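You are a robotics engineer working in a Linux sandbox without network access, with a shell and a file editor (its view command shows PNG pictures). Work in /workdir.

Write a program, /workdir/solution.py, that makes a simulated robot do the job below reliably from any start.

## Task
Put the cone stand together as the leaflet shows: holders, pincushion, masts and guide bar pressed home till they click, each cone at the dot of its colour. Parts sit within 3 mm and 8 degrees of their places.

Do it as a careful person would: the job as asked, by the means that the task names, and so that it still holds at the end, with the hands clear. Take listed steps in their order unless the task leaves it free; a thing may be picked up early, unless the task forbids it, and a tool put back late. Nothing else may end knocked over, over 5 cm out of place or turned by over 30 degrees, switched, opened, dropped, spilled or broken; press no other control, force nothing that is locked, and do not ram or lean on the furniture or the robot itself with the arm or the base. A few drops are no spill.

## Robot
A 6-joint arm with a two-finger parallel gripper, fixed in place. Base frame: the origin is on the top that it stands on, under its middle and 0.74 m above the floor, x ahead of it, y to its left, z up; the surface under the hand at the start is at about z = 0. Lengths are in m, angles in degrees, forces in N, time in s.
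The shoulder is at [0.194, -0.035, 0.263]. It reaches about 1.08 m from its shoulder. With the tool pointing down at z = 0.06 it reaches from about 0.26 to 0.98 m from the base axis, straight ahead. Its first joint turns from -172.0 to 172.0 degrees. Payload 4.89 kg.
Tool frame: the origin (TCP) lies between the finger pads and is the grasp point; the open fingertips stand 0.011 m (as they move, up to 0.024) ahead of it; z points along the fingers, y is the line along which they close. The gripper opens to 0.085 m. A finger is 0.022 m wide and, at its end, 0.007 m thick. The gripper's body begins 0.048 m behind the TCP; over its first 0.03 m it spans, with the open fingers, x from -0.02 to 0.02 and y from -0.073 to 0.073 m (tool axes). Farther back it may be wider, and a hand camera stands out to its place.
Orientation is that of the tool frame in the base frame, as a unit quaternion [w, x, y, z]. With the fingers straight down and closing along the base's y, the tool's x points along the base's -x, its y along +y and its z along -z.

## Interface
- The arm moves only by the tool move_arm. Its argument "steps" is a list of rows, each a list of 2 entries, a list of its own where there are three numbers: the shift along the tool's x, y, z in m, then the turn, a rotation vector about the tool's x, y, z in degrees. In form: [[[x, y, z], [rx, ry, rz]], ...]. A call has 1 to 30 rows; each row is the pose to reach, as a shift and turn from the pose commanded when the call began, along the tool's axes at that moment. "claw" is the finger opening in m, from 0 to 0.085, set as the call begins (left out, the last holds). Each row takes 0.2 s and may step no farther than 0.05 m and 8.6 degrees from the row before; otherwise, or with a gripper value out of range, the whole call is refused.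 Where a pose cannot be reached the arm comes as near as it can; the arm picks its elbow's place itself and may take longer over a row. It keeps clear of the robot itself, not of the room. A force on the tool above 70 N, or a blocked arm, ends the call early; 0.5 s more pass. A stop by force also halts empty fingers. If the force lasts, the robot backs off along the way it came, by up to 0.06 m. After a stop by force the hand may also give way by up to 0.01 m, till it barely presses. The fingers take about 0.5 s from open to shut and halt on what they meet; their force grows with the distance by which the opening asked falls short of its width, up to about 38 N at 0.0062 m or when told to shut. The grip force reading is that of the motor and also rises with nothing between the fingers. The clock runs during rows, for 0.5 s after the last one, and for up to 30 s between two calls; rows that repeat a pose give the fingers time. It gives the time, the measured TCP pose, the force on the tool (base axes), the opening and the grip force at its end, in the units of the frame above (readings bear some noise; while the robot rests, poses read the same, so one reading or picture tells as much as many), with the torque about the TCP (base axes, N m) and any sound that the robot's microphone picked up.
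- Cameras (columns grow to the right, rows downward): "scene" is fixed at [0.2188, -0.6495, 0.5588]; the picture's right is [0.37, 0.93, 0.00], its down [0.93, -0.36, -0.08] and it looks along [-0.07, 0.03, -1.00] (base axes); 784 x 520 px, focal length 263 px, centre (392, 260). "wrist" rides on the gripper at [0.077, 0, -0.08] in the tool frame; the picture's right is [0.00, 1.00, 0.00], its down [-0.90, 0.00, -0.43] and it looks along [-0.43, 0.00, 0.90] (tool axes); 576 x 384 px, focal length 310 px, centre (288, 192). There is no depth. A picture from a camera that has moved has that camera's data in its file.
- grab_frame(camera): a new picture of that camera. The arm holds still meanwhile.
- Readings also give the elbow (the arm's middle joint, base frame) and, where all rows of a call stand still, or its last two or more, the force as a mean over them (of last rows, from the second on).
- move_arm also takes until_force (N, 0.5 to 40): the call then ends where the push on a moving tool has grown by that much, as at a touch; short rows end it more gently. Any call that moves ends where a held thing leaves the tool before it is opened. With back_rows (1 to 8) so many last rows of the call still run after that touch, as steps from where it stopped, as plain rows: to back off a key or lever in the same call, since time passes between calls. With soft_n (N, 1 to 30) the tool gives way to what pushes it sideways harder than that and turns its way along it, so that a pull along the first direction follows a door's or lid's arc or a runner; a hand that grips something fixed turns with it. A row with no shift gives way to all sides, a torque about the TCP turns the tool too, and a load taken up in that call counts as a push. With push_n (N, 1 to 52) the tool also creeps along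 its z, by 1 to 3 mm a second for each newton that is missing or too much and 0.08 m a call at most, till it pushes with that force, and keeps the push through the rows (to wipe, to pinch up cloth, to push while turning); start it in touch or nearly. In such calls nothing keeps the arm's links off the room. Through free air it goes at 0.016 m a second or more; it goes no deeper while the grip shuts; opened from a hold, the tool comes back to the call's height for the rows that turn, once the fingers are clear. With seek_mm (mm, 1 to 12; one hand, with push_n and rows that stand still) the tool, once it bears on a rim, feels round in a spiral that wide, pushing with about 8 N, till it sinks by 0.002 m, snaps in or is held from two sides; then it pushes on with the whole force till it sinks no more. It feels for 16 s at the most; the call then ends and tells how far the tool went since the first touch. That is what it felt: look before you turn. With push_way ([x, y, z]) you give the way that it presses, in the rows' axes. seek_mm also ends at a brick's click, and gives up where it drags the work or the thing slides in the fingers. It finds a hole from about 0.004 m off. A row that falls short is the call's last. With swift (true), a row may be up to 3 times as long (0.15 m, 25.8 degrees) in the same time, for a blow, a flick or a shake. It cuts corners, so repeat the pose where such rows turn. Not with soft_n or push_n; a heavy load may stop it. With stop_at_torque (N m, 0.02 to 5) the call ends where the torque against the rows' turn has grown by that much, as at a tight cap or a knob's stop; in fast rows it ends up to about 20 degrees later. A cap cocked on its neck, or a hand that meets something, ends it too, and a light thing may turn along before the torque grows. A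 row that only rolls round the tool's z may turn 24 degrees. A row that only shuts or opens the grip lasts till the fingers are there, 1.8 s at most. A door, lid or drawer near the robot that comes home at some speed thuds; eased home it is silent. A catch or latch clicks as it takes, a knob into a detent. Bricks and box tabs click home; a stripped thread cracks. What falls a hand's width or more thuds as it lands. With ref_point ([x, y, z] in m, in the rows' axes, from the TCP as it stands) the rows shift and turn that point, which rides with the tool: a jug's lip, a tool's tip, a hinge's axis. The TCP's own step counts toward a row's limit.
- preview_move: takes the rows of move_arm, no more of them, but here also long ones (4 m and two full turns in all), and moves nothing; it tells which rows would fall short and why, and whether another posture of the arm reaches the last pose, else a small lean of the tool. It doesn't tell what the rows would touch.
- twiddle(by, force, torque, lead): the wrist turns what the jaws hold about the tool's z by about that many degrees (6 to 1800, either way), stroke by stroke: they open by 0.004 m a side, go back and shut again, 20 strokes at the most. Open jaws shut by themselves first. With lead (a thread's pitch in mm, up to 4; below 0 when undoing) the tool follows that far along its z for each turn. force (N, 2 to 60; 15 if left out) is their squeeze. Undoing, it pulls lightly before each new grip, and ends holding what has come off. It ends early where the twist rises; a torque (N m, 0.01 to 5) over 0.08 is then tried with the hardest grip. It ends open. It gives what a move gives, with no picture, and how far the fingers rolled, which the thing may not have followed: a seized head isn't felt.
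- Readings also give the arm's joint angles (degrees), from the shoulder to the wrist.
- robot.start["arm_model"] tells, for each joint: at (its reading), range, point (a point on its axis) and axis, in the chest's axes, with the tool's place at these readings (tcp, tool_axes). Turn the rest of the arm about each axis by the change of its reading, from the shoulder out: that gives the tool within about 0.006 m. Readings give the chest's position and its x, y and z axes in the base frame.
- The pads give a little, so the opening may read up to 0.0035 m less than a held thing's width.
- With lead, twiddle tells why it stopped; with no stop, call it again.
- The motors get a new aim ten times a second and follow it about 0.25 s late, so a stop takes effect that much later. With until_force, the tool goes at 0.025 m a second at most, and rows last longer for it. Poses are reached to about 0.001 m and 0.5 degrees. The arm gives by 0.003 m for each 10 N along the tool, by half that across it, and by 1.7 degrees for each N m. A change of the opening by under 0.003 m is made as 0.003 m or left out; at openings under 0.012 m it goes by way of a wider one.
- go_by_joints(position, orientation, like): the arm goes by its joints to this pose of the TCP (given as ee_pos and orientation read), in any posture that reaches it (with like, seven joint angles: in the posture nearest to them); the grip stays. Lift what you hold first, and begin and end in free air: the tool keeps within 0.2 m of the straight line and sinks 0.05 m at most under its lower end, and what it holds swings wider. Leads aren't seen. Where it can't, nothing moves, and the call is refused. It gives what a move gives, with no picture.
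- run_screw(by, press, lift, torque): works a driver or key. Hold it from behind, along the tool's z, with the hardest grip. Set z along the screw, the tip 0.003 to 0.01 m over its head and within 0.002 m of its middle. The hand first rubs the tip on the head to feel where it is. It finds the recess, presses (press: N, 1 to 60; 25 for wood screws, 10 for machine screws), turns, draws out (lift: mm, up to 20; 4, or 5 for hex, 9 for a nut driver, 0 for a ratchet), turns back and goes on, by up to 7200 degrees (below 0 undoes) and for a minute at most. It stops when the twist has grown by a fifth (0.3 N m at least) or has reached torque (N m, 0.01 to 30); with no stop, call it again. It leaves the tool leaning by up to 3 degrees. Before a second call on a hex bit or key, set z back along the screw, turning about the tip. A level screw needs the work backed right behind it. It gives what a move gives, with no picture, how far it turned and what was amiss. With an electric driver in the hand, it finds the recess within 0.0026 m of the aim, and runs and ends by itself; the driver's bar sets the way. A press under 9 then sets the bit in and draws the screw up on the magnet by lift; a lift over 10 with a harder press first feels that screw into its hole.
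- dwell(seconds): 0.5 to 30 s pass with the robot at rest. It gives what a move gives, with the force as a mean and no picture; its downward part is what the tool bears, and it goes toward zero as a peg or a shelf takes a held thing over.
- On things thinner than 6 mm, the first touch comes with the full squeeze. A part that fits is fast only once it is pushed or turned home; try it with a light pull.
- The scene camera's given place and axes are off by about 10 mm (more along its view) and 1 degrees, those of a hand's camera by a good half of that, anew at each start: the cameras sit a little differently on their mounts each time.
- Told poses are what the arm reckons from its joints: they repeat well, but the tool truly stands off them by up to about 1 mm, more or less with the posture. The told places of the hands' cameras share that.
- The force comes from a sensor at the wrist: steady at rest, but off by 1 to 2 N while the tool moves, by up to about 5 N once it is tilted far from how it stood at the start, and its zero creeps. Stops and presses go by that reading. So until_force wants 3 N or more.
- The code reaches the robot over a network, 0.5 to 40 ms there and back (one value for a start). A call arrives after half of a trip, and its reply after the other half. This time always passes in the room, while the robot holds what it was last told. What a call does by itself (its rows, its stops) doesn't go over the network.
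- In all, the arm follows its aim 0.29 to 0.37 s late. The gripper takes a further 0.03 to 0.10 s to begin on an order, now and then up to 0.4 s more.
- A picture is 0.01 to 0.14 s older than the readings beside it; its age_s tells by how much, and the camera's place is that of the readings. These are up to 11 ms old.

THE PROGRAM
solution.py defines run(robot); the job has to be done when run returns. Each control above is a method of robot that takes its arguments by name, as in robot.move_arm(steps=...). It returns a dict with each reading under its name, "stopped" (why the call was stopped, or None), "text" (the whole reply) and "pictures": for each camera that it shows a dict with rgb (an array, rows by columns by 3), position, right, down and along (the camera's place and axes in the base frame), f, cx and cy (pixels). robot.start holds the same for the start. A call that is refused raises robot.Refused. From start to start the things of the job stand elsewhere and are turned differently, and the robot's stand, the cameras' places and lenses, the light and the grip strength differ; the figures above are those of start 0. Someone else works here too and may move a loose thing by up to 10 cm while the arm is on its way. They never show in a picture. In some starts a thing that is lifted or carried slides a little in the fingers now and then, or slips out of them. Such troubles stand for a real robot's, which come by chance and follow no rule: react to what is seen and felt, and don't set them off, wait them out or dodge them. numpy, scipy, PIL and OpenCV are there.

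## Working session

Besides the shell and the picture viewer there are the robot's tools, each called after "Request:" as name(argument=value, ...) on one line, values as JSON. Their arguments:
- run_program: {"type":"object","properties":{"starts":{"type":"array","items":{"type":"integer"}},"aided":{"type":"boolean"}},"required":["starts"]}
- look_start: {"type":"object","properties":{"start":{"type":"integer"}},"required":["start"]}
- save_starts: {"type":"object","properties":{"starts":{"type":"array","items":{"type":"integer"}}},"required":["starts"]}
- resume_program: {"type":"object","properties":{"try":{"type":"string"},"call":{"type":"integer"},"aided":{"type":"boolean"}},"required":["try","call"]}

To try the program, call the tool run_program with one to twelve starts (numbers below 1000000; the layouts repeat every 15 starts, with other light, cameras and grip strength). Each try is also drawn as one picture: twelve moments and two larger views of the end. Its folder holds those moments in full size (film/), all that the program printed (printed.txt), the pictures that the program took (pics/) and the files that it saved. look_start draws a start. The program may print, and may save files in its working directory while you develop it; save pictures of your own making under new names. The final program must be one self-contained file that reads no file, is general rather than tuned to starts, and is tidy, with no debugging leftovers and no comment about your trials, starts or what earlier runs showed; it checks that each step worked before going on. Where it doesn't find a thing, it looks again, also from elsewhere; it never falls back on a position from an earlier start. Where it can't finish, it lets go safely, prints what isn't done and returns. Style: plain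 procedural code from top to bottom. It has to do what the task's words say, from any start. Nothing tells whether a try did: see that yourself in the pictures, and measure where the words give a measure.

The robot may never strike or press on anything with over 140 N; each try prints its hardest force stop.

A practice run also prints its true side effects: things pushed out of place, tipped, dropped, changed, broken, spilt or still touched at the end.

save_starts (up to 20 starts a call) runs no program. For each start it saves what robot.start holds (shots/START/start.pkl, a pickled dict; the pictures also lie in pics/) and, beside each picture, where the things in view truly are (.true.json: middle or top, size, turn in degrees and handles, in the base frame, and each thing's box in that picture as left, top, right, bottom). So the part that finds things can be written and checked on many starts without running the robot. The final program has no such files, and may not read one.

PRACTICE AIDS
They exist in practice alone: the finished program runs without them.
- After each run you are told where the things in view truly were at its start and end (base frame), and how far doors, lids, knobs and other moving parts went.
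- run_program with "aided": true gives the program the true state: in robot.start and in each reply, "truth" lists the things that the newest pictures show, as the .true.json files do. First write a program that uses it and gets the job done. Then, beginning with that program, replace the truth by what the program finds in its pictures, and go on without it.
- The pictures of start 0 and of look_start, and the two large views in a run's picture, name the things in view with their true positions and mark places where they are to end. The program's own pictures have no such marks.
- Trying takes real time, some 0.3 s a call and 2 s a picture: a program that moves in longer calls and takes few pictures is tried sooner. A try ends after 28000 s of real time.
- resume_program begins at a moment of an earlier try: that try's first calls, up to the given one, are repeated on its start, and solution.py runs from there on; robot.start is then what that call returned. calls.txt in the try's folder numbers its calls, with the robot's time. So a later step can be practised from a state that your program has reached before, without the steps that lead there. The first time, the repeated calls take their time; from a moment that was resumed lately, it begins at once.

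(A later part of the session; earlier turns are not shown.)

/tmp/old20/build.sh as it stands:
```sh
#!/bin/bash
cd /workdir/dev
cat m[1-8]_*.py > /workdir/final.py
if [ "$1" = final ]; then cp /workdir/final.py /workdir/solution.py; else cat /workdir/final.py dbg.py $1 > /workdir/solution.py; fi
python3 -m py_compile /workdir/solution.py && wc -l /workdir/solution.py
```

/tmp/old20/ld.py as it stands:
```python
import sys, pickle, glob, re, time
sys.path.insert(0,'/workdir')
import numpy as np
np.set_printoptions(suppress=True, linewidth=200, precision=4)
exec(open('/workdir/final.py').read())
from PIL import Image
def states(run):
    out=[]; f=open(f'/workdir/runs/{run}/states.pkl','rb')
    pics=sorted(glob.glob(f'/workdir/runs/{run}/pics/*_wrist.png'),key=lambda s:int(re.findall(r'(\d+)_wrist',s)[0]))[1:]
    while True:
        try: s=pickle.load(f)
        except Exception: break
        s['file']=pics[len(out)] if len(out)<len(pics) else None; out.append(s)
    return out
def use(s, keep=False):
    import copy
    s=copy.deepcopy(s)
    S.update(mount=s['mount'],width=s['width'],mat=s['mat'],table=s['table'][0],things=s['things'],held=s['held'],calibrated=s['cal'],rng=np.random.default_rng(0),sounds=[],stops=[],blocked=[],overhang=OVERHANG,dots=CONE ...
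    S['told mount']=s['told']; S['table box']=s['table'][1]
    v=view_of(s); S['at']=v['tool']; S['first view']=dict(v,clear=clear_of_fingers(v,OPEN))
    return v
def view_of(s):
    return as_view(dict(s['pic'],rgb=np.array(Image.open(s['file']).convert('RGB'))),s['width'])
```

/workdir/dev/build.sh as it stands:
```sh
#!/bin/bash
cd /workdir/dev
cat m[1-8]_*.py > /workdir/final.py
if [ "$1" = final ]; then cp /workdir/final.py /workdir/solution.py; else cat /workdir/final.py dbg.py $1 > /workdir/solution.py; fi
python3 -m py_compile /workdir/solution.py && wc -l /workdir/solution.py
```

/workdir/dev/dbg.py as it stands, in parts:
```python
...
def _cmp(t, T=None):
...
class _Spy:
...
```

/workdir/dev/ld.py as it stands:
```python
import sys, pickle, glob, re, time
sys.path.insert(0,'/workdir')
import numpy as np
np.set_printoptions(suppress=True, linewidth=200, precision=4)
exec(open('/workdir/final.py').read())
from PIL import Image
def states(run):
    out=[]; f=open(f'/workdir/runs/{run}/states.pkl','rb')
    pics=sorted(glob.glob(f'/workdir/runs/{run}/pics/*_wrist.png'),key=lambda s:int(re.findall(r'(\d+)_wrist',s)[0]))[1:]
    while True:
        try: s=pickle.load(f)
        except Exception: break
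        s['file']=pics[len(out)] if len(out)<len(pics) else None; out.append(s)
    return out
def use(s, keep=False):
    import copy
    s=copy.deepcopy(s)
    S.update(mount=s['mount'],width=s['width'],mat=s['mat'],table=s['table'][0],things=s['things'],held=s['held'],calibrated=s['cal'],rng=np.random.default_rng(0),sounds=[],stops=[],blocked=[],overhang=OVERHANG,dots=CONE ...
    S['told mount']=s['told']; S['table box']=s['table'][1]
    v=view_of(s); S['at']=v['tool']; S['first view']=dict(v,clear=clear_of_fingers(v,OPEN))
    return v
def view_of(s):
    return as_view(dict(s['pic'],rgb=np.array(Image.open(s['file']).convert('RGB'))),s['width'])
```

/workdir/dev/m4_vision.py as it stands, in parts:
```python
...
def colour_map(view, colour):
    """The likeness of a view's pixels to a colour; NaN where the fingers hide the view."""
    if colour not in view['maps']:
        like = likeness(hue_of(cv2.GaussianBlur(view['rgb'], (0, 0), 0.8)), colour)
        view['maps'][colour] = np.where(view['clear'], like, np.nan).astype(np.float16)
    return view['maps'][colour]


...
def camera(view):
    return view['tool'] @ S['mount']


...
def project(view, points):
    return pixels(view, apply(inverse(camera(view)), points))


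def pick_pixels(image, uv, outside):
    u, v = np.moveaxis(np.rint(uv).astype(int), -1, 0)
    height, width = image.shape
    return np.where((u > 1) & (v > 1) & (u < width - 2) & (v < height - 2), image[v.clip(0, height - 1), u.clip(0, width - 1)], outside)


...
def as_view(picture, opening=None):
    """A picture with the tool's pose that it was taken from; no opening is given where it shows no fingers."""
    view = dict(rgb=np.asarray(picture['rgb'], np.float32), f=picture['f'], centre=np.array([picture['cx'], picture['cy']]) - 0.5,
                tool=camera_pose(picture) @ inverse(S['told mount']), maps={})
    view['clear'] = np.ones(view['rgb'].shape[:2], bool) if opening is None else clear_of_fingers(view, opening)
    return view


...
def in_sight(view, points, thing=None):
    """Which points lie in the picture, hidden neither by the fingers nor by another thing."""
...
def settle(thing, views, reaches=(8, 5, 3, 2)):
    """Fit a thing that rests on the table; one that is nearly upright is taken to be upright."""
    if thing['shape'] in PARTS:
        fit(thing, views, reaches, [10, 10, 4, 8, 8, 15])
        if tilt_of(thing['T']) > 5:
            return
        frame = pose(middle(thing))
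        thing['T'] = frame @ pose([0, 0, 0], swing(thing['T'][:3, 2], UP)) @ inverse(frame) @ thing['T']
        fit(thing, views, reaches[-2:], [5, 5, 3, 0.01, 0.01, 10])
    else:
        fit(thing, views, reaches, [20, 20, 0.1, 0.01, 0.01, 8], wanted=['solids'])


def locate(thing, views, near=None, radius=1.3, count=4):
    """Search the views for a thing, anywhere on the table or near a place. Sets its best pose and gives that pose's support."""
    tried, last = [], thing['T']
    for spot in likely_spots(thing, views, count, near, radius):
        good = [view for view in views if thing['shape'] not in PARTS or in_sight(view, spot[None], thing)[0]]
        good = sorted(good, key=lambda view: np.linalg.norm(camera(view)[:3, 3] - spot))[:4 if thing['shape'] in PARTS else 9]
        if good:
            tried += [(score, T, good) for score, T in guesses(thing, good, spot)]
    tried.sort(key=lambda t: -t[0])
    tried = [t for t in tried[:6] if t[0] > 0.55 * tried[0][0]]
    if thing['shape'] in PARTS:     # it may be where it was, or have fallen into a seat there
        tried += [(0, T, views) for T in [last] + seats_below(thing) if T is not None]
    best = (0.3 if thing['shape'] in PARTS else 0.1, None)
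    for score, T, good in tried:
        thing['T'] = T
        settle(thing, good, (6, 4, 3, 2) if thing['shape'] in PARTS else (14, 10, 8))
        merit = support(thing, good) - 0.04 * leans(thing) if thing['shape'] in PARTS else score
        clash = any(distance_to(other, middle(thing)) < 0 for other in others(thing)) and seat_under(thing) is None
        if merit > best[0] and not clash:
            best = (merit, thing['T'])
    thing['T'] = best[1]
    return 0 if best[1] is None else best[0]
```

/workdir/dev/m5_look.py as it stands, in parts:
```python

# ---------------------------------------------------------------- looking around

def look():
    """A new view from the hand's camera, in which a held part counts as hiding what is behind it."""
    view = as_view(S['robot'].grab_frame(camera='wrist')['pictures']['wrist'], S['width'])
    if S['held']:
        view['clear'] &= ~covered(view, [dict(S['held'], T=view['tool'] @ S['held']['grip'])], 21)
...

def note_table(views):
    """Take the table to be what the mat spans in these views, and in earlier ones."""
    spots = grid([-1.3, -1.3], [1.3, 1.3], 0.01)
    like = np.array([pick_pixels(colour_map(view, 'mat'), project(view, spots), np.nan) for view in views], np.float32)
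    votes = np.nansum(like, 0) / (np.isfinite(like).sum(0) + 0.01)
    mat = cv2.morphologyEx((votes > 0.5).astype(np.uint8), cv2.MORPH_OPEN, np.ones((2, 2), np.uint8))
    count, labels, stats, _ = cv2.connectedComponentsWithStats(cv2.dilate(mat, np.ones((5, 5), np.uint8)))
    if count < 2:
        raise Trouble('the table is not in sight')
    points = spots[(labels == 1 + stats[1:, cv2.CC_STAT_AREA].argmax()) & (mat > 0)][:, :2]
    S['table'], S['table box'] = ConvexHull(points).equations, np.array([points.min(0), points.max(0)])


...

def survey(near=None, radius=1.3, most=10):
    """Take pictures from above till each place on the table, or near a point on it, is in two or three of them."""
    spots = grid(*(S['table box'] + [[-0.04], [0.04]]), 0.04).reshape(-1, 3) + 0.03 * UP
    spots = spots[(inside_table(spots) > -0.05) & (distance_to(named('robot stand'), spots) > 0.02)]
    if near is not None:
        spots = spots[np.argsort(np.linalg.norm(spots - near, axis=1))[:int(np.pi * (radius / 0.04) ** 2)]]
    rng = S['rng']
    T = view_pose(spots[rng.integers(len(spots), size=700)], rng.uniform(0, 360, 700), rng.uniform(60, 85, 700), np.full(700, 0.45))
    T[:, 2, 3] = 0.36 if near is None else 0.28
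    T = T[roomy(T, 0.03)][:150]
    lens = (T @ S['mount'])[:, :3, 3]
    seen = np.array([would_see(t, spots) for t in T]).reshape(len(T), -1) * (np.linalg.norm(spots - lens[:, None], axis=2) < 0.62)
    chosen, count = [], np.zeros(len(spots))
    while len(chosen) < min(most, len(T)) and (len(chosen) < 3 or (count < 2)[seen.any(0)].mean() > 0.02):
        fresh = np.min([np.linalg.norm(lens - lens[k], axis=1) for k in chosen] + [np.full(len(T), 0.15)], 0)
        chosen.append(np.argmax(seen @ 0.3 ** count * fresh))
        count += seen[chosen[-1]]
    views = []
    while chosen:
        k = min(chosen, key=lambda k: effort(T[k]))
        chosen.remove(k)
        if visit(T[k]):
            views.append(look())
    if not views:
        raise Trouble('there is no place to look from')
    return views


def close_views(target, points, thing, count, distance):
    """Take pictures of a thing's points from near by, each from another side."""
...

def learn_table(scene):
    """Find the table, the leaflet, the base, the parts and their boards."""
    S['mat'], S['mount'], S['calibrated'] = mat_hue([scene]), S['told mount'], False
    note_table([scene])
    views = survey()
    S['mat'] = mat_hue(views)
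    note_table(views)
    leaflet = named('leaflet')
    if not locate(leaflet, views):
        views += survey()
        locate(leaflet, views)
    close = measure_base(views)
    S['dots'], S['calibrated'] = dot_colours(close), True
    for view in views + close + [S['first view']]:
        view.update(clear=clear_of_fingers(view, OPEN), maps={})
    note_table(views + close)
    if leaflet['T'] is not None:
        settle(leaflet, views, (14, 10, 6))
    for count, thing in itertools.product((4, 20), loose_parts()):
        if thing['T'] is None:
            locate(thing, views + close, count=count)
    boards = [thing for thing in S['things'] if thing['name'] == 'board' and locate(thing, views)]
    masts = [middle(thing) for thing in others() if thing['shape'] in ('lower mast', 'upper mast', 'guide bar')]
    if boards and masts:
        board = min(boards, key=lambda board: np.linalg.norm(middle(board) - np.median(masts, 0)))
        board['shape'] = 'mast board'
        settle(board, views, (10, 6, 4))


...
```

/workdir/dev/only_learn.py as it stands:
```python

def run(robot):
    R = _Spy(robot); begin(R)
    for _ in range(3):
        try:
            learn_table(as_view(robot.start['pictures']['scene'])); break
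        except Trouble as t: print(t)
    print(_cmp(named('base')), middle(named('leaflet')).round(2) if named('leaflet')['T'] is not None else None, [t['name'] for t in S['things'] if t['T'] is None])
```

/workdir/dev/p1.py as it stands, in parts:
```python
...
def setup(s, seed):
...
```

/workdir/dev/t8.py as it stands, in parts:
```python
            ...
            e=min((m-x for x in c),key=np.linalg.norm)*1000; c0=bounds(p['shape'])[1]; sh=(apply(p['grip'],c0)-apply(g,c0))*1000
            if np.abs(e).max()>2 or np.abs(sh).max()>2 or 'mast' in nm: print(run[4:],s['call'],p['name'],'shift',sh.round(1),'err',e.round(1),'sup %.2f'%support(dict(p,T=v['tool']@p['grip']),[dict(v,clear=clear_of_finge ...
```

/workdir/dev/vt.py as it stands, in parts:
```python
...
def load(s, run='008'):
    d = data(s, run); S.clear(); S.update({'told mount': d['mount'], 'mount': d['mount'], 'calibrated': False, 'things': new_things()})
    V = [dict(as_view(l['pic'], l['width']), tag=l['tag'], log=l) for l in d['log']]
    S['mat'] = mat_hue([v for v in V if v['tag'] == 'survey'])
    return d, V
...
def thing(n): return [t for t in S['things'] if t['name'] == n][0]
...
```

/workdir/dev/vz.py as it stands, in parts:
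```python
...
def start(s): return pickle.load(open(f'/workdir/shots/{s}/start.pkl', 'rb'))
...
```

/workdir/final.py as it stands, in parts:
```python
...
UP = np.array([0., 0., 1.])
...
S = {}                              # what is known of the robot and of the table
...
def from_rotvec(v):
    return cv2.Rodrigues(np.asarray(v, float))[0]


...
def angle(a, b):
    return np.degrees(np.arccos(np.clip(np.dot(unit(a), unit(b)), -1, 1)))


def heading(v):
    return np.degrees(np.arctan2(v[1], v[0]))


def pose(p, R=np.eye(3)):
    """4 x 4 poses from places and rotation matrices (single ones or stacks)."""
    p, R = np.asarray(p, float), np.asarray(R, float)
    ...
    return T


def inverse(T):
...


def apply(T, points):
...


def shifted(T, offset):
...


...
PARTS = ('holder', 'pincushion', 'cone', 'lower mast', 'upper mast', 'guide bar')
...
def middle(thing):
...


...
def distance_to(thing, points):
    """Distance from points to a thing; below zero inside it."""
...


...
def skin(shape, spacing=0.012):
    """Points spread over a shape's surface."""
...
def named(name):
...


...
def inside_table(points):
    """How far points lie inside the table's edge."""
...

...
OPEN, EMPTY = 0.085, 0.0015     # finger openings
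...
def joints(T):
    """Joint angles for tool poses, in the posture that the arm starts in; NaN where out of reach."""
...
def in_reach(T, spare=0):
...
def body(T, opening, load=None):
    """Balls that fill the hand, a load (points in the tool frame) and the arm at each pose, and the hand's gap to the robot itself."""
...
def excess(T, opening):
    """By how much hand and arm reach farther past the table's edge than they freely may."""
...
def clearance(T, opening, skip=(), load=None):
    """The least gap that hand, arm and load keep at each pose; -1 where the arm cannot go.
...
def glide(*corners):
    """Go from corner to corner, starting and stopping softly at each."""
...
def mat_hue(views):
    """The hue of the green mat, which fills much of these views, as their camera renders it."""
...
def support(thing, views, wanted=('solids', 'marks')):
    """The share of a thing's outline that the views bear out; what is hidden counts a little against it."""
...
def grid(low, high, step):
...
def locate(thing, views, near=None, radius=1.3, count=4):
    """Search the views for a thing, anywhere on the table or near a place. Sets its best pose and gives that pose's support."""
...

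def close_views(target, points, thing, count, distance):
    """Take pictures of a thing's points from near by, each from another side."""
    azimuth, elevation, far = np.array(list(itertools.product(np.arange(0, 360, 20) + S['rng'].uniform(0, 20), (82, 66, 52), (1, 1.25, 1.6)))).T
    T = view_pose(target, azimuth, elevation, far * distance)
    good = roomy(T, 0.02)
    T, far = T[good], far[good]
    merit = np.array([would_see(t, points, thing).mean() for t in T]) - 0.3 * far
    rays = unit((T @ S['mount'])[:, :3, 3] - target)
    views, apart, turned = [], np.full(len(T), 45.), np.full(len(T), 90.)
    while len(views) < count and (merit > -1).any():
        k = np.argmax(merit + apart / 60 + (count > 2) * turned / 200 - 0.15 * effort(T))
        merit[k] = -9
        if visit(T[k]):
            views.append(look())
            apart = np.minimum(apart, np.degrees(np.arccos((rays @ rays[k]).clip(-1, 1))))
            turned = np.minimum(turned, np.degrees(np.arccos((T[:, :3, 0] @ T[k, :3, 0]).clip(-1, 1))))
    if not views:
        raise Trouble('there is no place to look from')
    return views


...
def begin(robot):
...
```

View /tmp/a.png

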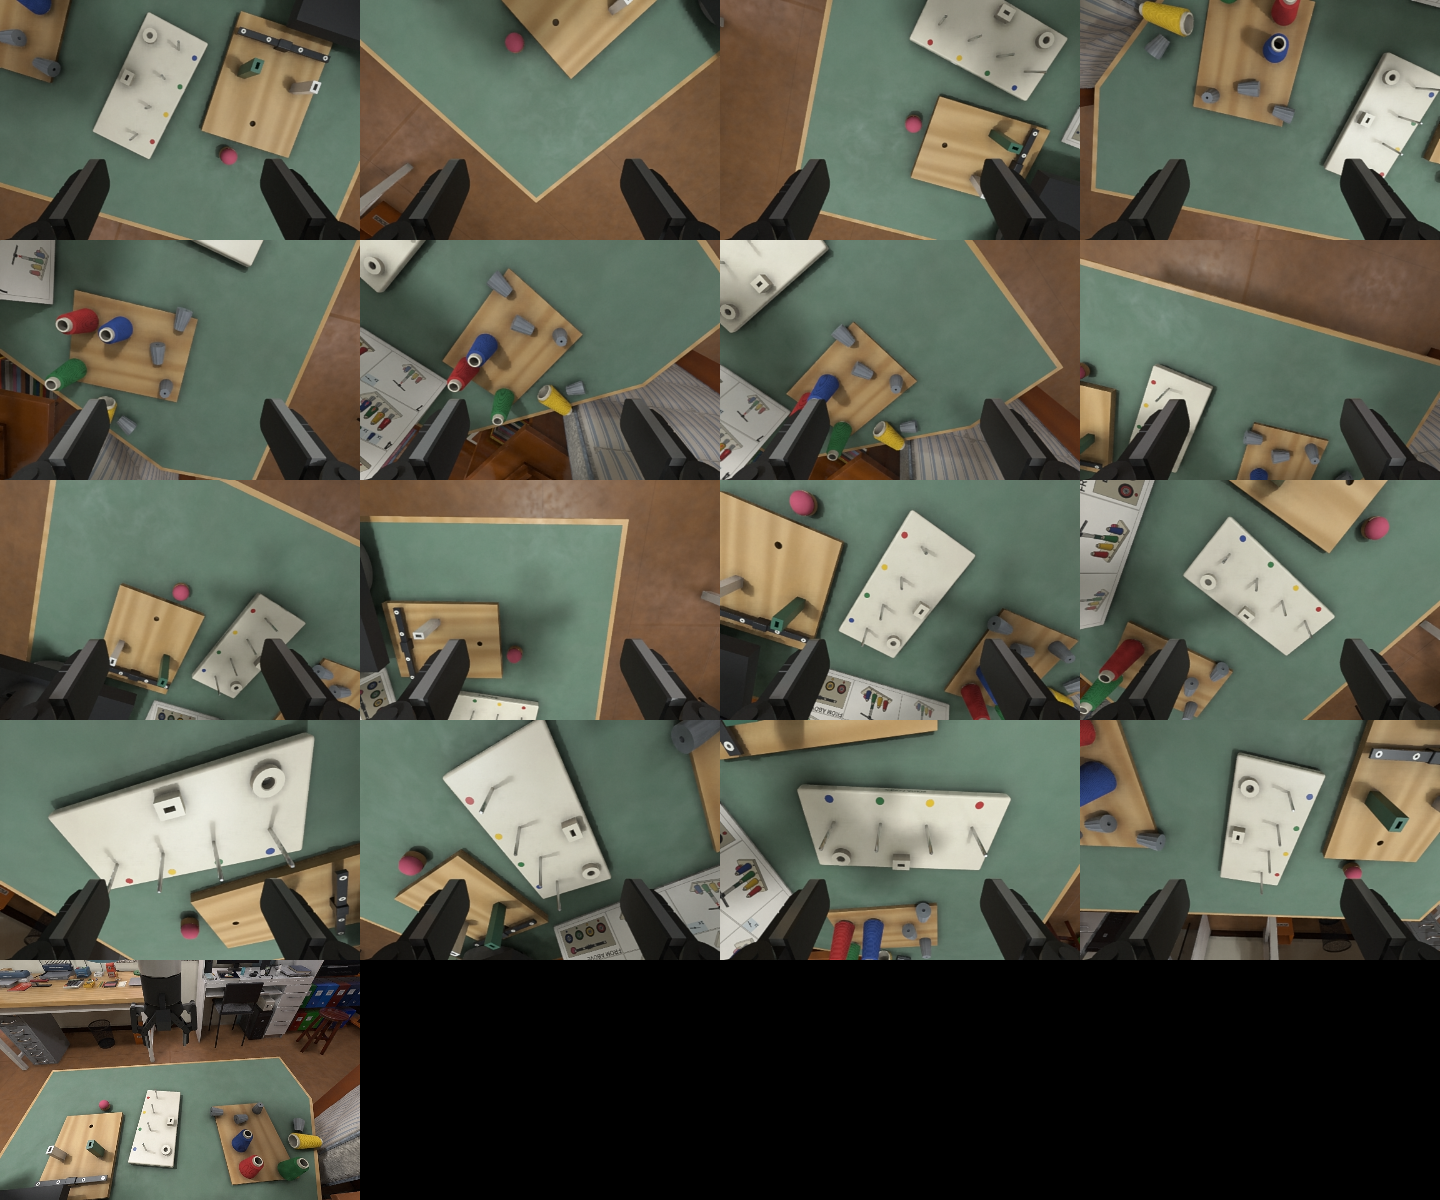

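```bash
cd /workdir/dev && cat > /tmp/a.py <<'E'
exec(open('ld.py').read())
for r in (27,28,42,43,31,35):
    ss=states(f'025_start{r}'); sv=[s for s in ss if s['where'][1]=='survey'][:10]; n=[s['where'][1] for s in ss].index('close_views'); sv=ss[:n]
    use(ss[n]); V=[view_of(s) for s in sv]
    b,l=named('base'),named('leaflet'); b['T']=l['T']=None
    a=locate(l,V); la=middle(l).round(2); sb2=locate(b,V); l['T']=None; b['T']=None
    sb=locate(b,V); mb=middle(b).round(2); c=locate(l,V)
    out=[r,n,'leaflet first %.2f'%a,la,'base %.2f'%sb2,'| base first %.2f'%sb,mb,'leaflet %.2f'%c, l['T'] is not None and (middle(l).round(2), 'sup %.2f'%support(l,V))]
    l['T']=None; b2=dict(b,name='b2',T=None); S['things'].append(b2); f=locate(b2,V)
    print(*out,'false base %.2f'%f, f and middle(b2).round(2))
E
python3 /tmp/a.py
```

```text
27 10 leaflet first 0.27 [ 0.01 -0.48  0.13] base 0.51 | base first 0.51 [ 0.27 -0.48  0.04] leaflet 0.25 (array([ 0.01, -0.48,  0.13]), 'sup 0.13') false base 0.18 [ 0.01 -0.58  0.04]
28 10 leaflet first 0.15 [ 0.4  -0.45  0.13] base 0.40 | base first 0.40 [ 0.33 -0.44  0.04] leaflet 0.15 (array([ 0.29, -0.43,  0.13]), 'sup 0.06') false base 0.20 [ 0.01 -0.55  0.04]
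42 10 leaflet first 0.26 [ 0.02 -0.49  0.13] base 0.48 | base first 0.46 [ 0.28 -0.47  0.04] leaflet 0.26 (array([ 0.02, -0.49,  0.13]), 'sup 0.11') false base 0.24 [ 0.02 -0.55  0.04]
43 10 leaflet first 0.33 [ 0.01 -0.5   0.13] base 0.47 | base first 0.40 [ 0.34 -0.43  0.04] leaflet 0.33 (array([ 0.01, -0.5 ,  0.13]), 'sup 0.17') false base 0.25 [ 0.   -0.55  0.04]
31 10 leaflet first 0.23 [0.4  0.53 0.13] base 0.56 | base first 0.56 [0.46 0.23 0.04] leaflet 0.23 (array([0.4 , 0.53, 0.13]), 'sup 0.10') false base 0.22 [0.33 0.54 0.04]
35 10 leaflet first 0.25 [ 0.01 -0.5   0.13] base 0.56 | base first 0.51 [ 0.3  -0.46  0.04] leaflet 0.22 (array([ 0.01, -0.5 ,  0.13]), 'sup 0.11') false base 0.23 [ 0.01 -0.55  0.04]
```

```bash
cd /workdir/dev && python3 - <<'E'
p='m4_vision.py'; s=open(p).read()
s=s.replace('''def locate(thing, views, near=None''','''def shows_mat(thing, views):
    """The share of a thing's inside in which the views show the bare mat."""
    points = 0.8 * apply(thing['T'], skin(thing['shape'], 0.04)) + 0.2 * middle(thing)
    like = np.array([pick_pixels(colour_map(view, 'mat'), project(view, points), np.nan) for view in views], np.float32)
    return np.nansum(like) / (np.isfinite(like).sum() + 1)


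def locate(thing, views, near=None''')
s=s.replace('''        good = [view for view in views if thing['shape'] not in PARTS or in_sight(view, spot[None], thing)[0]]
        good = sorted(good, key=lambda view: np.linalg.norm(camera(view)[:3, 3] - spot))[:4 if thing['shape'] in PARTS else 9]
''','''        if thing['shape'] in PARTS:
            good = [view for view in views if in_sight(view, spot[None], thing)[0]]
            good = sorted(good, key=lambda view: np.linalg.norm(camera(view)[:3, 3] - spot))[:4]
        else:
            good = sorted(views, key=lambda view: angle(apply(inverse(camera(view)), spot), UP))[:9]
''')
s=s.replace('''        if merit > best[0] and not clash:
''','''        if merit > best[0] and not clash and (thing['shape'] in PARTS or shows_mat(thing, good) < 0.12):
''')
open(p,'w').write(s)
p='m5_look.py'; s=open(p).read()
s=s.replace('''def survey(near=None, radius=1.3, most=10):
    """Take pictures from above till each place on the table, or near a point on it, is in two or three of them."""''','''def survey(near=None, radius=1.3, most=10, earlier=()):
    """Add pictures from above to earlier ones till each place on the table, or near a point on it, is in two or three of them."""''')
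s=s.replace('''    chosen, count = [], np.zeros(len(spots))
    while len(chosen) < min(most, len(T)) and (len(chosen) < 3 or''','''    chosen, count = [], sum((in_sight(view, spots) for view in earlier), np.zeros(len(spots)))
    while len(chosen) < min(most, len(T)) and (len(chosen) + len(earlier) < 3 or''')
s=s.replace('''    views = []
    while chosen:''','''    views = list(earlier)
    while chosen:''')
s=s.replace('''def learn_table(scene):''','''def find_leaflet(views):
    """Find the leaflet, which stands tall in the arm's way. Pictures that this takes are added to the views."""
    leaflet = named('leaflet')
    for _ in range(3):
        if locate(leaflet, views, count=6):
            views += close_views(middle(leaflet), apply(leaflet['T'], skin('leaflet', 0.05)), leaflet, 2, 0.48)
            if locate(leaflet, views):
                return
        views += survey(most=5)


def learn_table(scene):''')
s=s.replace('''    note_table(views)
    leaflet = named('leaflet')
    if not locate(leaflet, views):
        views += survey()
        locate(leaflet, views)
    close''','''    note_table(views)
    views = survey(most=4, earlier=views)
    note_table(views)
    locate(named('base'), views)
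    find_leaflet(views)
    close''')
s=s.replace('''    if leaflet['T'] is not None:
        settle(leaflet, views, (14, 10, 6))''','''    if named('leaflet')['T'] is not None:
        settle(named('leaflet'), views, (14, 10, 6))''')
open(p,'w').write(s)
E
./build.sh only_learn.py; cat > /tmp/a.py <<'E'
exec(open('ld.py').read())
_sm=shows_mat; LOG=[]
def shows_mat(t,v): r=_sm(t,v); LOG.append((t['name'][:4],middle(t)[:2].round(2).tolist(),round(float(r),2))); return r
for r in (27,28,42,43,31,35):
    ss=states(f'025_start{r}'); n=[s['where'][1] for s in ss].index('close_views'); sv=ss[:n]
    use(ss[n]); V=[view_of(s) for s in sv]
    b,l=named('base'),named('leaflet'); b['T']=l['T']=None; LOG.clear()
    sb=locate(b,V); mb=middle(b).round(2); c=locate(l,V,count=6)
    bs=[round(locate(t,V),2) for t in S['things'] if t['name']=='board']
    print(r,'base %.2f'%sb,mb,'leaflet %.2f'%c, l['T'] is not None and middle(l).round(2),bs,LOG)
E
python3 /tmp/a.py | sed 's/np.float64//g'
```

```text
1782 /workdir/solution.py
27 base 0.51 [ 0.27 -0.48  0.04] leaflet 0.25 [ 0.01 -0.48  0.13] [(0.48), (0.29)] [('base', [0.27, -0.48], 0.01), ('leaf', [0.01, -0.48], 0.01), ('boar', [0.25, -0.16], 0.02), ('boar', [0.26, -0.77], 0.0)]
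28 base 0.43 [ 0.33 -0.44  0.04] leaflet 0.13 [ 0.44 -1.02  0.13] [(0.45), (0.44)] [('base', [0.33, -0.44], 0.0), ('leaf', [0.29, -0.43], 0.37), ('leaf', [0.44, -1.02], 0.01), ('boar', [0.26, -0.76], 0.0), ('boar', [0.25, -0.19], 0.01)]
42 base 0.46 [ 0.28 -0.47  0.04] leaflet 0.26 [ 0.02 -0.49  0.13] [(0.37), (0.37)] [('base', [0.28, -0.47], 0.01), ('leaf', [0.02, -0.49], 0.01), ('boar', [0.26, -0.77], 0.0), ('boar', [0.25, -0.16], 0.01)]
43 base 0.41 [ 0.34 -0.43  0.04] leaflet 0.33 [ 0.01 -0.5   0.13] [(0.47), (0.38)] [('base', [0.34, -0.43], 0.01), ('leaf', [0.01, -0.5], 0.01), ('boar', [0.26, -0.2], 0.02), ('boar', [0.26, -0.76], 0.0)]
31 base 0.56 [0.47 0.23 0.04] leaflet 0.23 [0.4  0.53 0.13] [(0.56), (0.34)] [('base', [0.47, 0.23], 0.01), ('leaf', [0.4, 0.53], 0.01), ('boar', [0.78, 0.31], 0.01), ('boar', [0.18, 0.3], 0.0)]
35 base 0.52 [ 0.3  -0.46  0.04] leaflet 0.22 [ 0.01 -0.5   0.13] [(0.53), (0.44)] [('base', [0.3, -0.46], 0.01), ('leaf', [0.01, -0.5], 0.01), ('boar', [0.27, -0.17], 0.02), ('boar', [0.26, -0.76], 0.0)]
```

```bash
cd /workdir/dev && python3 - <<'E'
p='m4_vision.py'; s=open(p).read()
old=s[s.index("def shows_mat"):s.index("def locate(")]
s=s.replace(old,'''def plausible(thing, views):
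    """Whether a large thing stands on the table, with no bare mat showing through it."""
    points = apply(thing['T'], skin(thing['shape'], 0.04))
    inner = 0.8 * points + 0.2 * middle(thing)
    like = np.array([pick_pixels(colour_map(view, 'mat'), project(view, inner), np.nan) for view in views], np.float32)
    return np.nansum(like) < 0.12 * np.isfinite(like).sum() and inside_table(points[points[:, 2] < 0.03]).min(initial=0) > -0.08


''')
s=s.replace("shows_mat(thing, good) < 0.12","plausible(thing, good)")
open(p,'w').write(s)
p='m5_look.py'; s=open(p).read()
s=s.replace('''            if locate(leaflet, views):
                return''','''            if locate(leaflet, views) > 0.2:
                return''')
open(p,'w').write(s)
E
cat > only_learn.py <<'E'

_loc = locate
def locate(t, *a, **k):
    r = _loc(t, *a, **k)
    if t['name'] == 'leaflet': print('L %.2f' % r, end=' ')
    return r
def run(robot):
    R = _Spy(robot); begin(R)
    for _ in range(3):
        try:
            learn_table(as_view(robot.start['pictures']['scene'])); break
        except Trouble as t: print(t)
    print(_cmp(named('base')), middle(named('leaflet')).round(3) if named('leaflet')['T'] is not None else None, round(heading(named('leaflet')['T'][:3,0])), [t['name'] for t in S['things'] if t['T'] is None])
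E
./build.sh only_learn.py
```

```text
1788 /workdir/solution.py
```

Request:
run_program(starts=[28,41,33,36,39,44], aided=true)

```text
start 28: the program ran to its end; ended at 123 s after 50 calls; force stops 0; side effects: none; picture: runs/026_start28/film.png
truly, at the start (base frame, m): cone stand base middle [0.34, -0.44, 0.042], turned 170.0 degrees; red overlock cone middle [0.16, -0.717, 0.058], turned 180.0 degrees; yellow overlock cone middle [0.224, -0.947, 0.022], turned -153.0 degrees; green overlock cone middle [0.145, -0.835, 0.058], turned 140.0 degrees; blue overlock cone middle [0.235, -0.717, 0.058], turned 180.0 degrees; cone holder middle [0.36, -0.831, 0.031], turned 180.0 degrees; cone holder middle [0.361, -0.668, 0.024], turned -150.0 degrees; cone holder middle [0.282, -0.959, 0.015], turned 69.0 degrees; cone holder middle [0.325, -0.753, 0.024], turned -4.0 degrees; green lower mast middle [0.245, -0.254, 0.055], turned 180.0 degrees; white upper mast middle [0.245, -0.134, 0.048], turned 180.0 degrees; thread guide bar middle [0.17, -0.194, 0.024], turned 90.0 degrees; pink pincushion middle [0.432, -0.223, 0.021], turned -145.0 degrees; cone board middle [0.26, -0.765, 0.005], turned 90.0 degrees
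truly, at the end (base frame, m): cone stand base middle [0.34, -0.44, 0.042], turned 170.0 degrees; red overlock cone middle [0.16, -0.717, 0.058], turned 180.0 degrees; yellow overlock cone middle [0.224, -0.947, 0.022], turned -153.0 degrees; green overlock cone middle [0.145, -0.835, 0.058], turned 140.0 degrees; blue overlock cone middle [0.235, -0.717, 0.058], turned 180.0 degrees; cone holder middle [0.36, -0.831, 0.031], turned 180.0 degrees; cone holder middle [0.361, -0.668, 0.024], turned -150.0 degrees; cone holder middle [0.282, -0.959, 0.015], turned 69.0 degrees; cone holder middle [0.325, -0.753, 0.024], turned -4.0 degrees; green lower mast middle [0.245, -0.254, 0.055], turned 180.0 degrees; white upper mast middle [0.245, -0.134, 0.048], turned 180.0 degrees; thread guide bar middle [0.17, -0.194, 0.024], turned 90.0 degrees; pink pincushion middle [0.432, -0.223, 0.021], turned -145.0 degrees; mast board middle [0.26, -0.194, 0.01], turned 90.0 degrees; cone stand leaflet middle [-0.019, -0.492, 0.133], turned 90.0 degrees; cone board middle [0.26, -0.765, 0.005], turned 90.0 degrees
L 0.27 L 0.40 at [ 0.34  -0.44   0.042] tilt 0 err [-0.3  0.2 -0.2] tilt 0.0/0 yaw 0.4 [ 0.007 -0.492  0.133] 90 []

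start 41: the program ran to its end; ended at 120 s after 49 calls; force stops 0; side effects: none; picture: runs/026_start41/film.png
truly, at the start (base frame, m): cone stand base middle [0.427, 0.245, 0.042], turned -77.0 degrees; red overlock cone middle [0.233, 0.39, 0.058], turned 90.0 degrees; yellow overlock cone middle [0.137, 0.315, 0.058], turned 90.0 degrees; green overlock cone middle [0.133, 0.406, 0.058], turned -108.0 degrees; blue overlock cone middle [0.233, 0.315, 0.058], turned 90.0 degrees; cone holder middle [0.119, 0.19, 0.031], turned 90.0 degrees; cone holder middle [0.282, 0.173, 0.024], turned -57.0 degrees; cone holder middle [0.119, 0.252, 0.031], turned 90.0 degrees; cone holder middle [0.22, 0.242, 0.024], turned -1.0 degrees; green lower mast middle [0.733, 0.313, 0.055], turned 96.0 degrees; white upper mast middle [0.852, 0.326, 0.048], turned 96.0 degrees; thread guide bar middle [0.784, 0.394, 0.024], turned 6.0 degrees; pink pincushion middle [0.789, 0.113, 0.021], turned 91.0 degrees; cone stand leaflet middle [0.45, 0.567, 0.133], turned 1.0 degrees; cone board middle [0.185, 0.29, 0.005], turned 0.0 degrees
truly, at the end (base frame, m): cone stand base middle [0.427, 0.245, 0.042], turned -77.0 degrees; red overlock cone middle [0.233, 0.39, 0.058], turned 90.0 degrees; yellow overlock cone middle [0.137, 0.315, 0.058], turned 90.0 degrees; green overlock cone middle [0.133, 0.406, 0.058], turned -108.0 degrees; blue overlock cone middle [0.233, 0.315, 0.058], turned 90.0 degrees; cone holder middle [0.119, 0.19, 0.031], turned 90.0 degrees; cone holder middle [0.282, 0.173, 0.024], turned -57.0 degrees; cone holder middle [0.119, 0.252, 0.031], turned 90.0 degrees; cone holder middle [0.22, 0.242, 0.024], turned -1.0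 degrees; green lower mast middle [0.733, 0.313, 0.055], turned 96.0 degrees; white upper mast middle [0.852, 0.326, 0.048], turned 96.0 degrees; thread guide bar middle [0.784, 0.394, 0.024], turned 6.0 degrees; pink pincushion middle [0.789, 0.113, 0.021], turned 91.0 degrees; cone board middle [0.185, 0.29, 0.005], turned 0.0 degrees; cone stand leaflet middle [0.45, 0.567, 0.133], turned 1.0 degrees; mast board middle [0.794, 0.305, 0.01], turned 6.0 degrees
L 0.23 L 0.34 at [0.427 0.245 0.042] tilt 0 err [-0.3 -0.  -0.1] tilt 0.0/0 yaw 0.4 [0.451 0.538 0.133] 1 []

start 33: the program ran to its end; ended at 120 s after 48 calls; force stops 0; side effects: none; picture: runs/026_start33/film.png
truly, at the start (base frame, m): cone stand base middle [0.334, -0.473, 0.042], turned 142.0 degrees; red overlock cone middle [0.16, -0.717, 0.058], turned 180.0 degrees; yellow overlock cone middle [0.198, -0.94, 0.022], turned -2.0 degrees; green overlock cone middle [0.145, -0.793, 0.058], turned -31.0 degrees; blue overlock cone middle [0.235, -0.717, 0.058], turned 180.0 degrees; cone holder middle [0.36, -0.831, 0.031], turned 180.0 degrees; cone holder middle [0.36, -0.699, 0.031], turned 180.0 degrees; cone holder middle [0.298, -0.831, 0.031], turned 180.0 degrees; cone holder middle [0.316, -0.757, 0.024], turned -97.0 degrees; green lower mast middle [0.239, -0.23, 0.055], turned 179.0 degrees; white upper mast middle [0.241, -0.111, 0.048], turned 179.0 degrees; pink pincushion middle [0.427, -0.203, 0.021], turned 130.0 degrees; cone board middle [0.26, -0.765, 0.005], turned 90.0 degrees; cone stand leaflet middle [-0.016, -0.514, 0.133], turned 89.0 degrees
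truly, at the end (base frame, m): cone stand base middle [0.334, -0.473, 0.042], turned 142.0 degrees; red overlock cone middle [0.16, -0.717, 0.058], turned 180.0 degrees; yellow overlock cone middle [0.198, -0.94, 0.022], turned -2.0 degrees; green overlock cone middle [0.145, -0.793, 0.058], turned -31.0 degrees; blue overlock cone middle [0.235, -0.717, 0.058], turned 180.0 degrees; cone holder middle [0.36, -0.831, 0.031], turned 180.0 degrees; cone holder middle [0.36, -0.699, 0.031], turned 180.0 degrees; cone holder middle [0.298, -0.831, 0.031], turned 180.0 degrees; cone holder middle [0.316, -0.757, 0.024], turned -97.0 degrees; pink pincushion middle [0.427, -0.203, 0.021], turned 130.0 degrees; mast board middle [0.255, -0.171, 0.01], turned 89.0 degrees; cone stand leaflet middle [-0.016, -0.514, 0.133], turned 89.0 degrees; cone board middle [0.26, -0.765, 0.005], turned 90.0 degrees
L 0.28 L 0.36 at [ 0.334 -0.473  0.042] tilt 0 err [ 0.3 -0.  -0.2] tilt 0.0/0 yaw 0.3 [ 0.011 -0.514  0.133] 89 []

start 36: the program ran to its end; ended at 127 s after 47 calls; force stops 0; side effects: none; picture: runs/026_start36/film.png
truly, at the start (base frame, m): cone stand base middle [0.301, -0.475, 0.042], turned -148.0 degrees; red overlock cone middle [0.16, -0.717, 0.058], turned 180.0 degrees; yellow overlock cone middle [0.235, -0.813, 0.058], turned 180.0 degrees; green overlock cone middle [0.091, -0.918, 0.022], turned -12.0 degrees; blue overlock cone middle [0.235, -0.717, 0.058], turned 180.0 degrees; cone holder middle [0.355, -0.864, 0.024], turned 164.0 degrees; cone holder middle [0.351, -0.731, 0.024], turned 157.0 degrees; cone holder middle [0.298, -0.831, 0.031], turned 180.0 degrees; cone holder middle [0.298, -0.699, 0.031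], turned 180.0 degrees; green lower mast middle [0.252, -0.25, 0.055], turned 176.0 degrees; white upper mast middle [0.26, -0.13, 0.048], turned 176.0 degrees; thread guide bar middle [0.182, -0.185, 0.024], turned 86.0 degrees; pink pincushion middle [0.497, -0.223, 0.02], turned 73.0 degrees; cone stand leaflet middle [-0.015, -0.48, 0.133], turned 90.0 degrees; mast board middle [0.271, -0.191, 0.01], turned 86.0 degrees
truly, at the end (base frame, m): cone stand base middle [0.301, -0.475, 0.042], turned -148.0 degrees; red overlock cone middle [0.16, -0.717, 0.058], turned 180.0 degrees; yellow overlock cone middle [0.235, -0.813, 0.058], turned 180.0 degrees; green overlock cone middle [0.091, -0.918, 0.022], turned -12.0 degrees; blue overlock cone middle [0.235, -0.717, 0.058], turned 180.0 degrees; cone holder middle [0.355, -0.864, 0.024], turned 164.0 degrees; cone holder middle [0.351, -0.731, 0.024], turned 157.0 degrees; cone holder middle [0.298, -0.831, 0.031], turned 180.0 degrees; cone holder middle [0.298, -0.699, 0.031], turned 180.0 degrees; green lower mast middle [0.252, -0.25, 0.055], turned 176.0 degrees; white upper mast middle [0.26, -0.13, 0.048], turned 176.0 degrees; thread guide bar middle [0.182, -0.185, 0.024], turned 86.0 degrees; mast board middle [0.271, -0.191, 0.01], turned 86.0 degrees; cone stand leaflet middle [-0.015, -0.48, 0.133], turned 90.0 degrees; cone board middle [0.26, -0.765, 0.005], turned 90.0 degrees
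L 0.28 L 0.41 at [ 0.301 -0.475  0.042] tilt 0 err [ 0.3 -0.2 -0.2] tilt 0.0/0 yaw -0.1 [ 0.013 -0.48   0.133] 90 []

start 39: the program crashed; ended at 0 s after 0 calls; force stops 0; side effects: none; picture: runs/026_start39/film.png
truly, at the start (base frame, m): cone stand base middle [0.203, -0.491, 0.042], turned 95.0 degrees; red overlock cone middle [0.16, -0.717, 0.058], turned 180.0 degrees; yellow overlock cone middle [0.235, -0.813, 0.058], turned 180.0 degrees; green overlock cone middle [0.145, -0.844, 0.058], turned 68.0 degrees; blue overlock cone middle [0.235, -0.717, 0.058], turned 180.0 degrees; cone holder middle [0.36, -0.831, 0.031], turned 180.0 degrees; cone holder middle [0.352, -0.713, 0.024], turned -18.0 degrees; cone holder middle [0.298, -0.831, 0.031], turned 180.0 degrees; cone holder middle [0.298, -0.699, 0.031], turned 180.0 degrees; green lower mast middle [0.251, -0.208, 0.055], turned 165.0 degrees; white upper mast middle [0.282, -0.092, 0.048], turned 165.0 degrees; thread guide bar middle [0.194, -0.131, 0.024], turned 75.0 degrees; pink pincushion middle [0.363, -0.176, 0.03], turned 165.0 degrees; cone stand leaflet middle [0.004, -0.493, 0.133], turned 90.0 degrees; vinyl record middle [-0.223, -1.14, 0.168], turned 180.0 degrees; vinyl record middle [-0.113, -1.14, 0.168], turned 180.0 degrees
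truly, at the end (base frame, m): cone stand base middle [0.203, -0.491, 0.042], turned 95.0 degrees; red overlock cone middle [0.16, -0.717, 0.058], turned 180.0 degrees; yellow overlock cone middle [0.235, -0.813, 0.058], turned 180.0 degrees; green overlock cone middle [0.145, -0.844, 0.058], turned 68.0 degrees; blue overlock cone middle [0.235, -0.717, 0.058], turned 180.0 degrees; cone holder middle [0.36, -0.831, 0.031], turned 180.0 degrees; cone holder middle [0.352, -0.713, 0.024], turned -18.0 degrees; cone holder middle [0.298, -0.831, 0.031], turned 180.0 degrees; cone holder middle [0.298, -0.699, 0.031], turned 180.0 degrees; green lower mast middle [0.251, -0.208, 0.055], turned 165.0 degrees; white upper mast middle [0.282, -0.092, 0.048], turned 165.0 degrees; thread guide bar middle [0.194, -0.131, 0.024], turned 75.0 degrees; pink pincushion middle [0.363, -0.176, 0.03], turned 165.0 degrees; cone stand leaflet middle [0.004, -0.493, 0.133], turned 90.0 degrees; vinyl record middle [-0.223, -1.14, 0.168], turned 180.0 degrees; vinyl record middle [-0.113, -1.14, 0.168], turned 180.0 degrees
there is no place to look from
there is no place to look from
there is no place to look from
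Traceback (most recent call last):
  File "solution.py", line 1788, in run
    print(_cmp(named('base')), middle(named('leaflet')).round(3) if named('leaflet')['T'] is not None else None, round(heading(named('leaflet')['T'][:3,0])), [t['name'] for t in S['things'] if t['T'] is None])
                                                                                                                               ~~~~~~~~~~~~~~~~~~~~~^^^^^^
TypeError: 'NoneType' object is not subscriptable

start 44: the program ran to its end; ended at 115 s after 47 calls; force stops 0; side effects: none; picture: runs/026_start44/film.png
truly, at the start (base frame, m): cone stand base middle [0.312, -0.474, 0.042], turned 175.0 degrees; red overlock cone middle [0.16, -0.717, 0.058], turned -180.0 degrees; yellow overlock cone middle [0.235, -0.813, 0.058], turned -180.0 degrees; green overlock cone middle [0.062, -0.814, 0.022], turned -90.0 degrees; blue overlock cone middle [0.164, -0.596, 0.022], turned -164.0 degrees; cone holder middle [0.36, -0.831, 0.031], turned -180.0 degrees; cone holder middle [0.369, -0.674, 0.024], turned -146.0 degrees; cone holder middle [0.31, -0.823, 0.024], turned -1.0 degrees; cone holder middle [0.274, -0.739, 0.024], turned -154.0 degrees; green lower mast middle [0.257, -0.226, 0.055], turned -177.0 degrees; white upper mast middle [0.251, -0.106, 0.048], turned -177.0 degrees; thread guide bar middle [0.179, -0.17, 0.024], turned 93.0 degrees; pink pincushion middle [0.47, -0.145, 0.021], turned 114.0 degrees; cone stand leaflet middle [-0.013, -0.502, 0.133], turned 92.0 degrees; cone board middle [0.26, -0.765, 0.005], turned 90.0 degrees
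truly, at the end (base frame, m): cone stand base middle [0.312, -0.474, 0.042], turned 175.0 degrees; red overlock cone middle [0.16, -0.717, 0.058], turned -180.0 degrees; yellow overlock cone middle [0.235, -0.813, 0.058], turned -180.0 degrees; green overlock cone middle [0.062, -0.814, 0.022], turned -90.0 degrees; blue overlock cone middle [0.164, -0.596, 0.022], turned -164.0 degrees; cone holder middle [0.36, -0.831, 0.031], turned -180.0 degrees; cone holder middle [0.369, -0.674, 0.024], turned -146.0 degrees; cone holder middle [0.31, -0.823, 0.024], turned -1.0 degrees; cone holder middle [0.274, -0.739, 0.024], turned -154.0 degrees; pink pincushion middle [0.47, -0.145, 0.021], turned 114.0 degrees; mast board middle [0.269, -0.165, 0.01], turned 93.0 degrees; cone stand leaflet middle [-0.013, -0.502, 0.133], turned 92.0 degrees; cone board middle [0.26, -0.765, 0.005], turned 90.0 degrees
L 0.29 L 0.44 at [ 0.312 -0.474  0.042] tilt 0 err [-0.   0.1 -0.2] tilt 0.0/0 yaw 0.6 [ 0.015 -0.501  0.133] 92 []
```

Request:
save_starts(starts=[39])

```text
shots/39: start.pkl, pics/000_scene.true.json, pics/000_wrist.true.json
```

```bash
cd /workdir/dev && cat > /tmp/a.py <<'E'
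exec(open('ld.py').read())
st=pickle.load(open('/workdir/shots/39/start.pkl','rb'))
class R: start=st
begin(R); print(st['ee_pos'],st['orientation'],[ (k,st[k]) for k in st if 'joint' in k], joints(S['at']))
sc=as_view(st['pictures']['scene']); S['mat']=mat_hue([sc]); note_table([sc]); print(S['mat'],S['table box'])
print(clearance(S['at'],OPEN),excess(S['at'],OPEN))
E
python3 /tmp/a.py
```

```text
[-0.1995, -0.7499, 0.2634] [-0.001, -0.001, 1.0, -0.001] [('joint angles', [-118.8, 44.0, 0.0, 55.4, 99.4, 90.1, -118.9])] [-118.7959   43.9148   55.4863   99.5567   90.0451 -118.9106]
[-0.0807 -0.2326  4.9333] [[-0.09 -1.09]
 [ 0.68  0.1 ]]
[-0.0079] [0.214]
```

View /workdir/runs/026_start39/pics/000_scene.png

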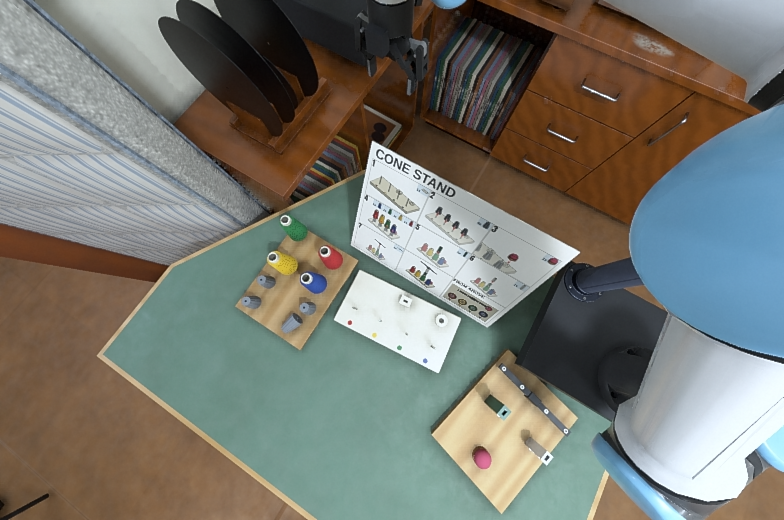

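```bash
cd /workdir/dev && python3 - <<'E'
p='m5_look.py'; s=open(p).read()
s=s.replace('''def survey(near''','''def set_out():
    """From wherever the hand is, rise above all that stands on the table, to the nearest pose that leaves the arm room."""
    offsets = grid([-0.2, -0.2], [0.2, 0.2], 0.02).reshape(-1, 3)
    T = shifted(S['at'], offsets + UP * max(SURVEY_HEIGHT - S['at'][2, 3], 0))
    cramped = (0.03 - clearance(T, S['width'])).clip(0) + ~in_reach(T, 6)
    glide(T[np.argmin(np.linalg.norm(offsets, axis=1) + 10 * cramped + 0.5 * excess(T, S['width']))])


def survey(near''')
s=s.replace("T[:, 2, 3] = 0.36 if near is None else 0.28","T[:, 2, 3] = SURVEY_HEIGHT if near is None else 0.28")
s=s.replace('''looking around

''','''looking around

SURVEY_HEIGHT = 0.36


''')
s=s.replace('''    note_table([scene])
''','''    note_table([scene])
    set_out()
''')
open(p,'w').write(s)
E
./build.sh; cat > /tmp/a.py <<'E'
import sys
exec(open('p1.py').read().split("if __name__")[0])
P=[]
for s in list(range(15))+[39]:
    st=pickle.load(open(f'/workdir/shots/{s}/start.pkl','rb')); P.append(st['ee_pos'])
    if abs(st['orientation'][2])<0.999: print(s,st['orientation'])
print(np.array(P).T.round(2))
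rng=np.random.default_rng(0)
for k in range(60):
    s=[0,9,3,13,1,11][k%6]; R=setup(s,0); leaf=dict(named('leaflet'))
    for t in S['things'][1:]: t['T']=None
    sc=as_view(R.start['pictures']['scene']); S['mat']=mat_hue([sc]); note_table([sc])
    while True:
        c=np.array([0.55,-0.05,0.3]) if s in (1,11) else np.array([0,-0.6,0.3])
        S['at']=pose(c+rng.uniform(-1,1,3)*[0.28,0.28,0.07],S['at'][:3,:3])
        if clearance(S['at'],OPEN)[0]>-0.02:
            m,r,_=body(S['at'][None],OPEN)
            if (distance_to(leaf,m[0])-r).min()>0.02: break
    p0=S['at'][:3,3].copy(); g0=clearance(S['at'],OPEN)[0]; worst=[9,9]
    _ma=R.move_arm
    def ma(steps,**o):
        T=np.array([S['at']@pose(a,from_rotvec(np.radians(b))) for a,b in steps]); m,r,_=body(T,OPEN)
        worst[0]=min(worst[0],(distance_to(leaf,m)-r).min()); worst[1]=min(worst[1],clearance(T,OPEN).min()); return _ma(steps,**o)
    R.move_arm=ma
    try:
        set_out(); p1=S['at'][:3,3].copy(); n=len(survey())
    except Trouble as t: n=str(t)
    if n not in range(6,11) or worst[0]<0.015 or worst[1]<min(g0,0.005)-0.001: print(s,p0,'g0 %.3f'%g0,p1-p0,n,np.round(worst,3))
E
timeout 550 python3 /tmp/a.py
```

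```text
1787 /workdir/solution.pyTraceback (most recent call last):
  File "/tmp/a.py", line 2, in <module>
    exec(open('p1.py').read().split("if __name__")[0])
    ~~~~^^^^^^^^^^^^^^^^^^^^^^^^^^^^^^^^^^^^^^^^^^^^^^
  File "<string>", line 1, in <module>
ModuleNotFoundError: No module named 'vz'
```

```bash
cd /workdir/dev && cp /tmp/a.py p6.py && timeout 570 python3 -u p6.py
```

```text
[[ 0.05  0.53  0.05 -0.08  0.14  0.03  0.4   0.33  0.35  0.55  0.29  0.51  0.46  0.34  0.2  -0.2 ]
 [-0.55  0.3  -0.59 -0.77 -0.43 -0.62 -0.26 -0.51 -0.41 -0.29 -0.37 -0.1  -0.12 -0.47 -0.61 -0.75]
 [ 0.3   0.32  0.25  0.33  0.31  0.35  0.35  0.36  0.28  0.27  0.31  0.35  0.25  0.35  0.35  0.26]]
```

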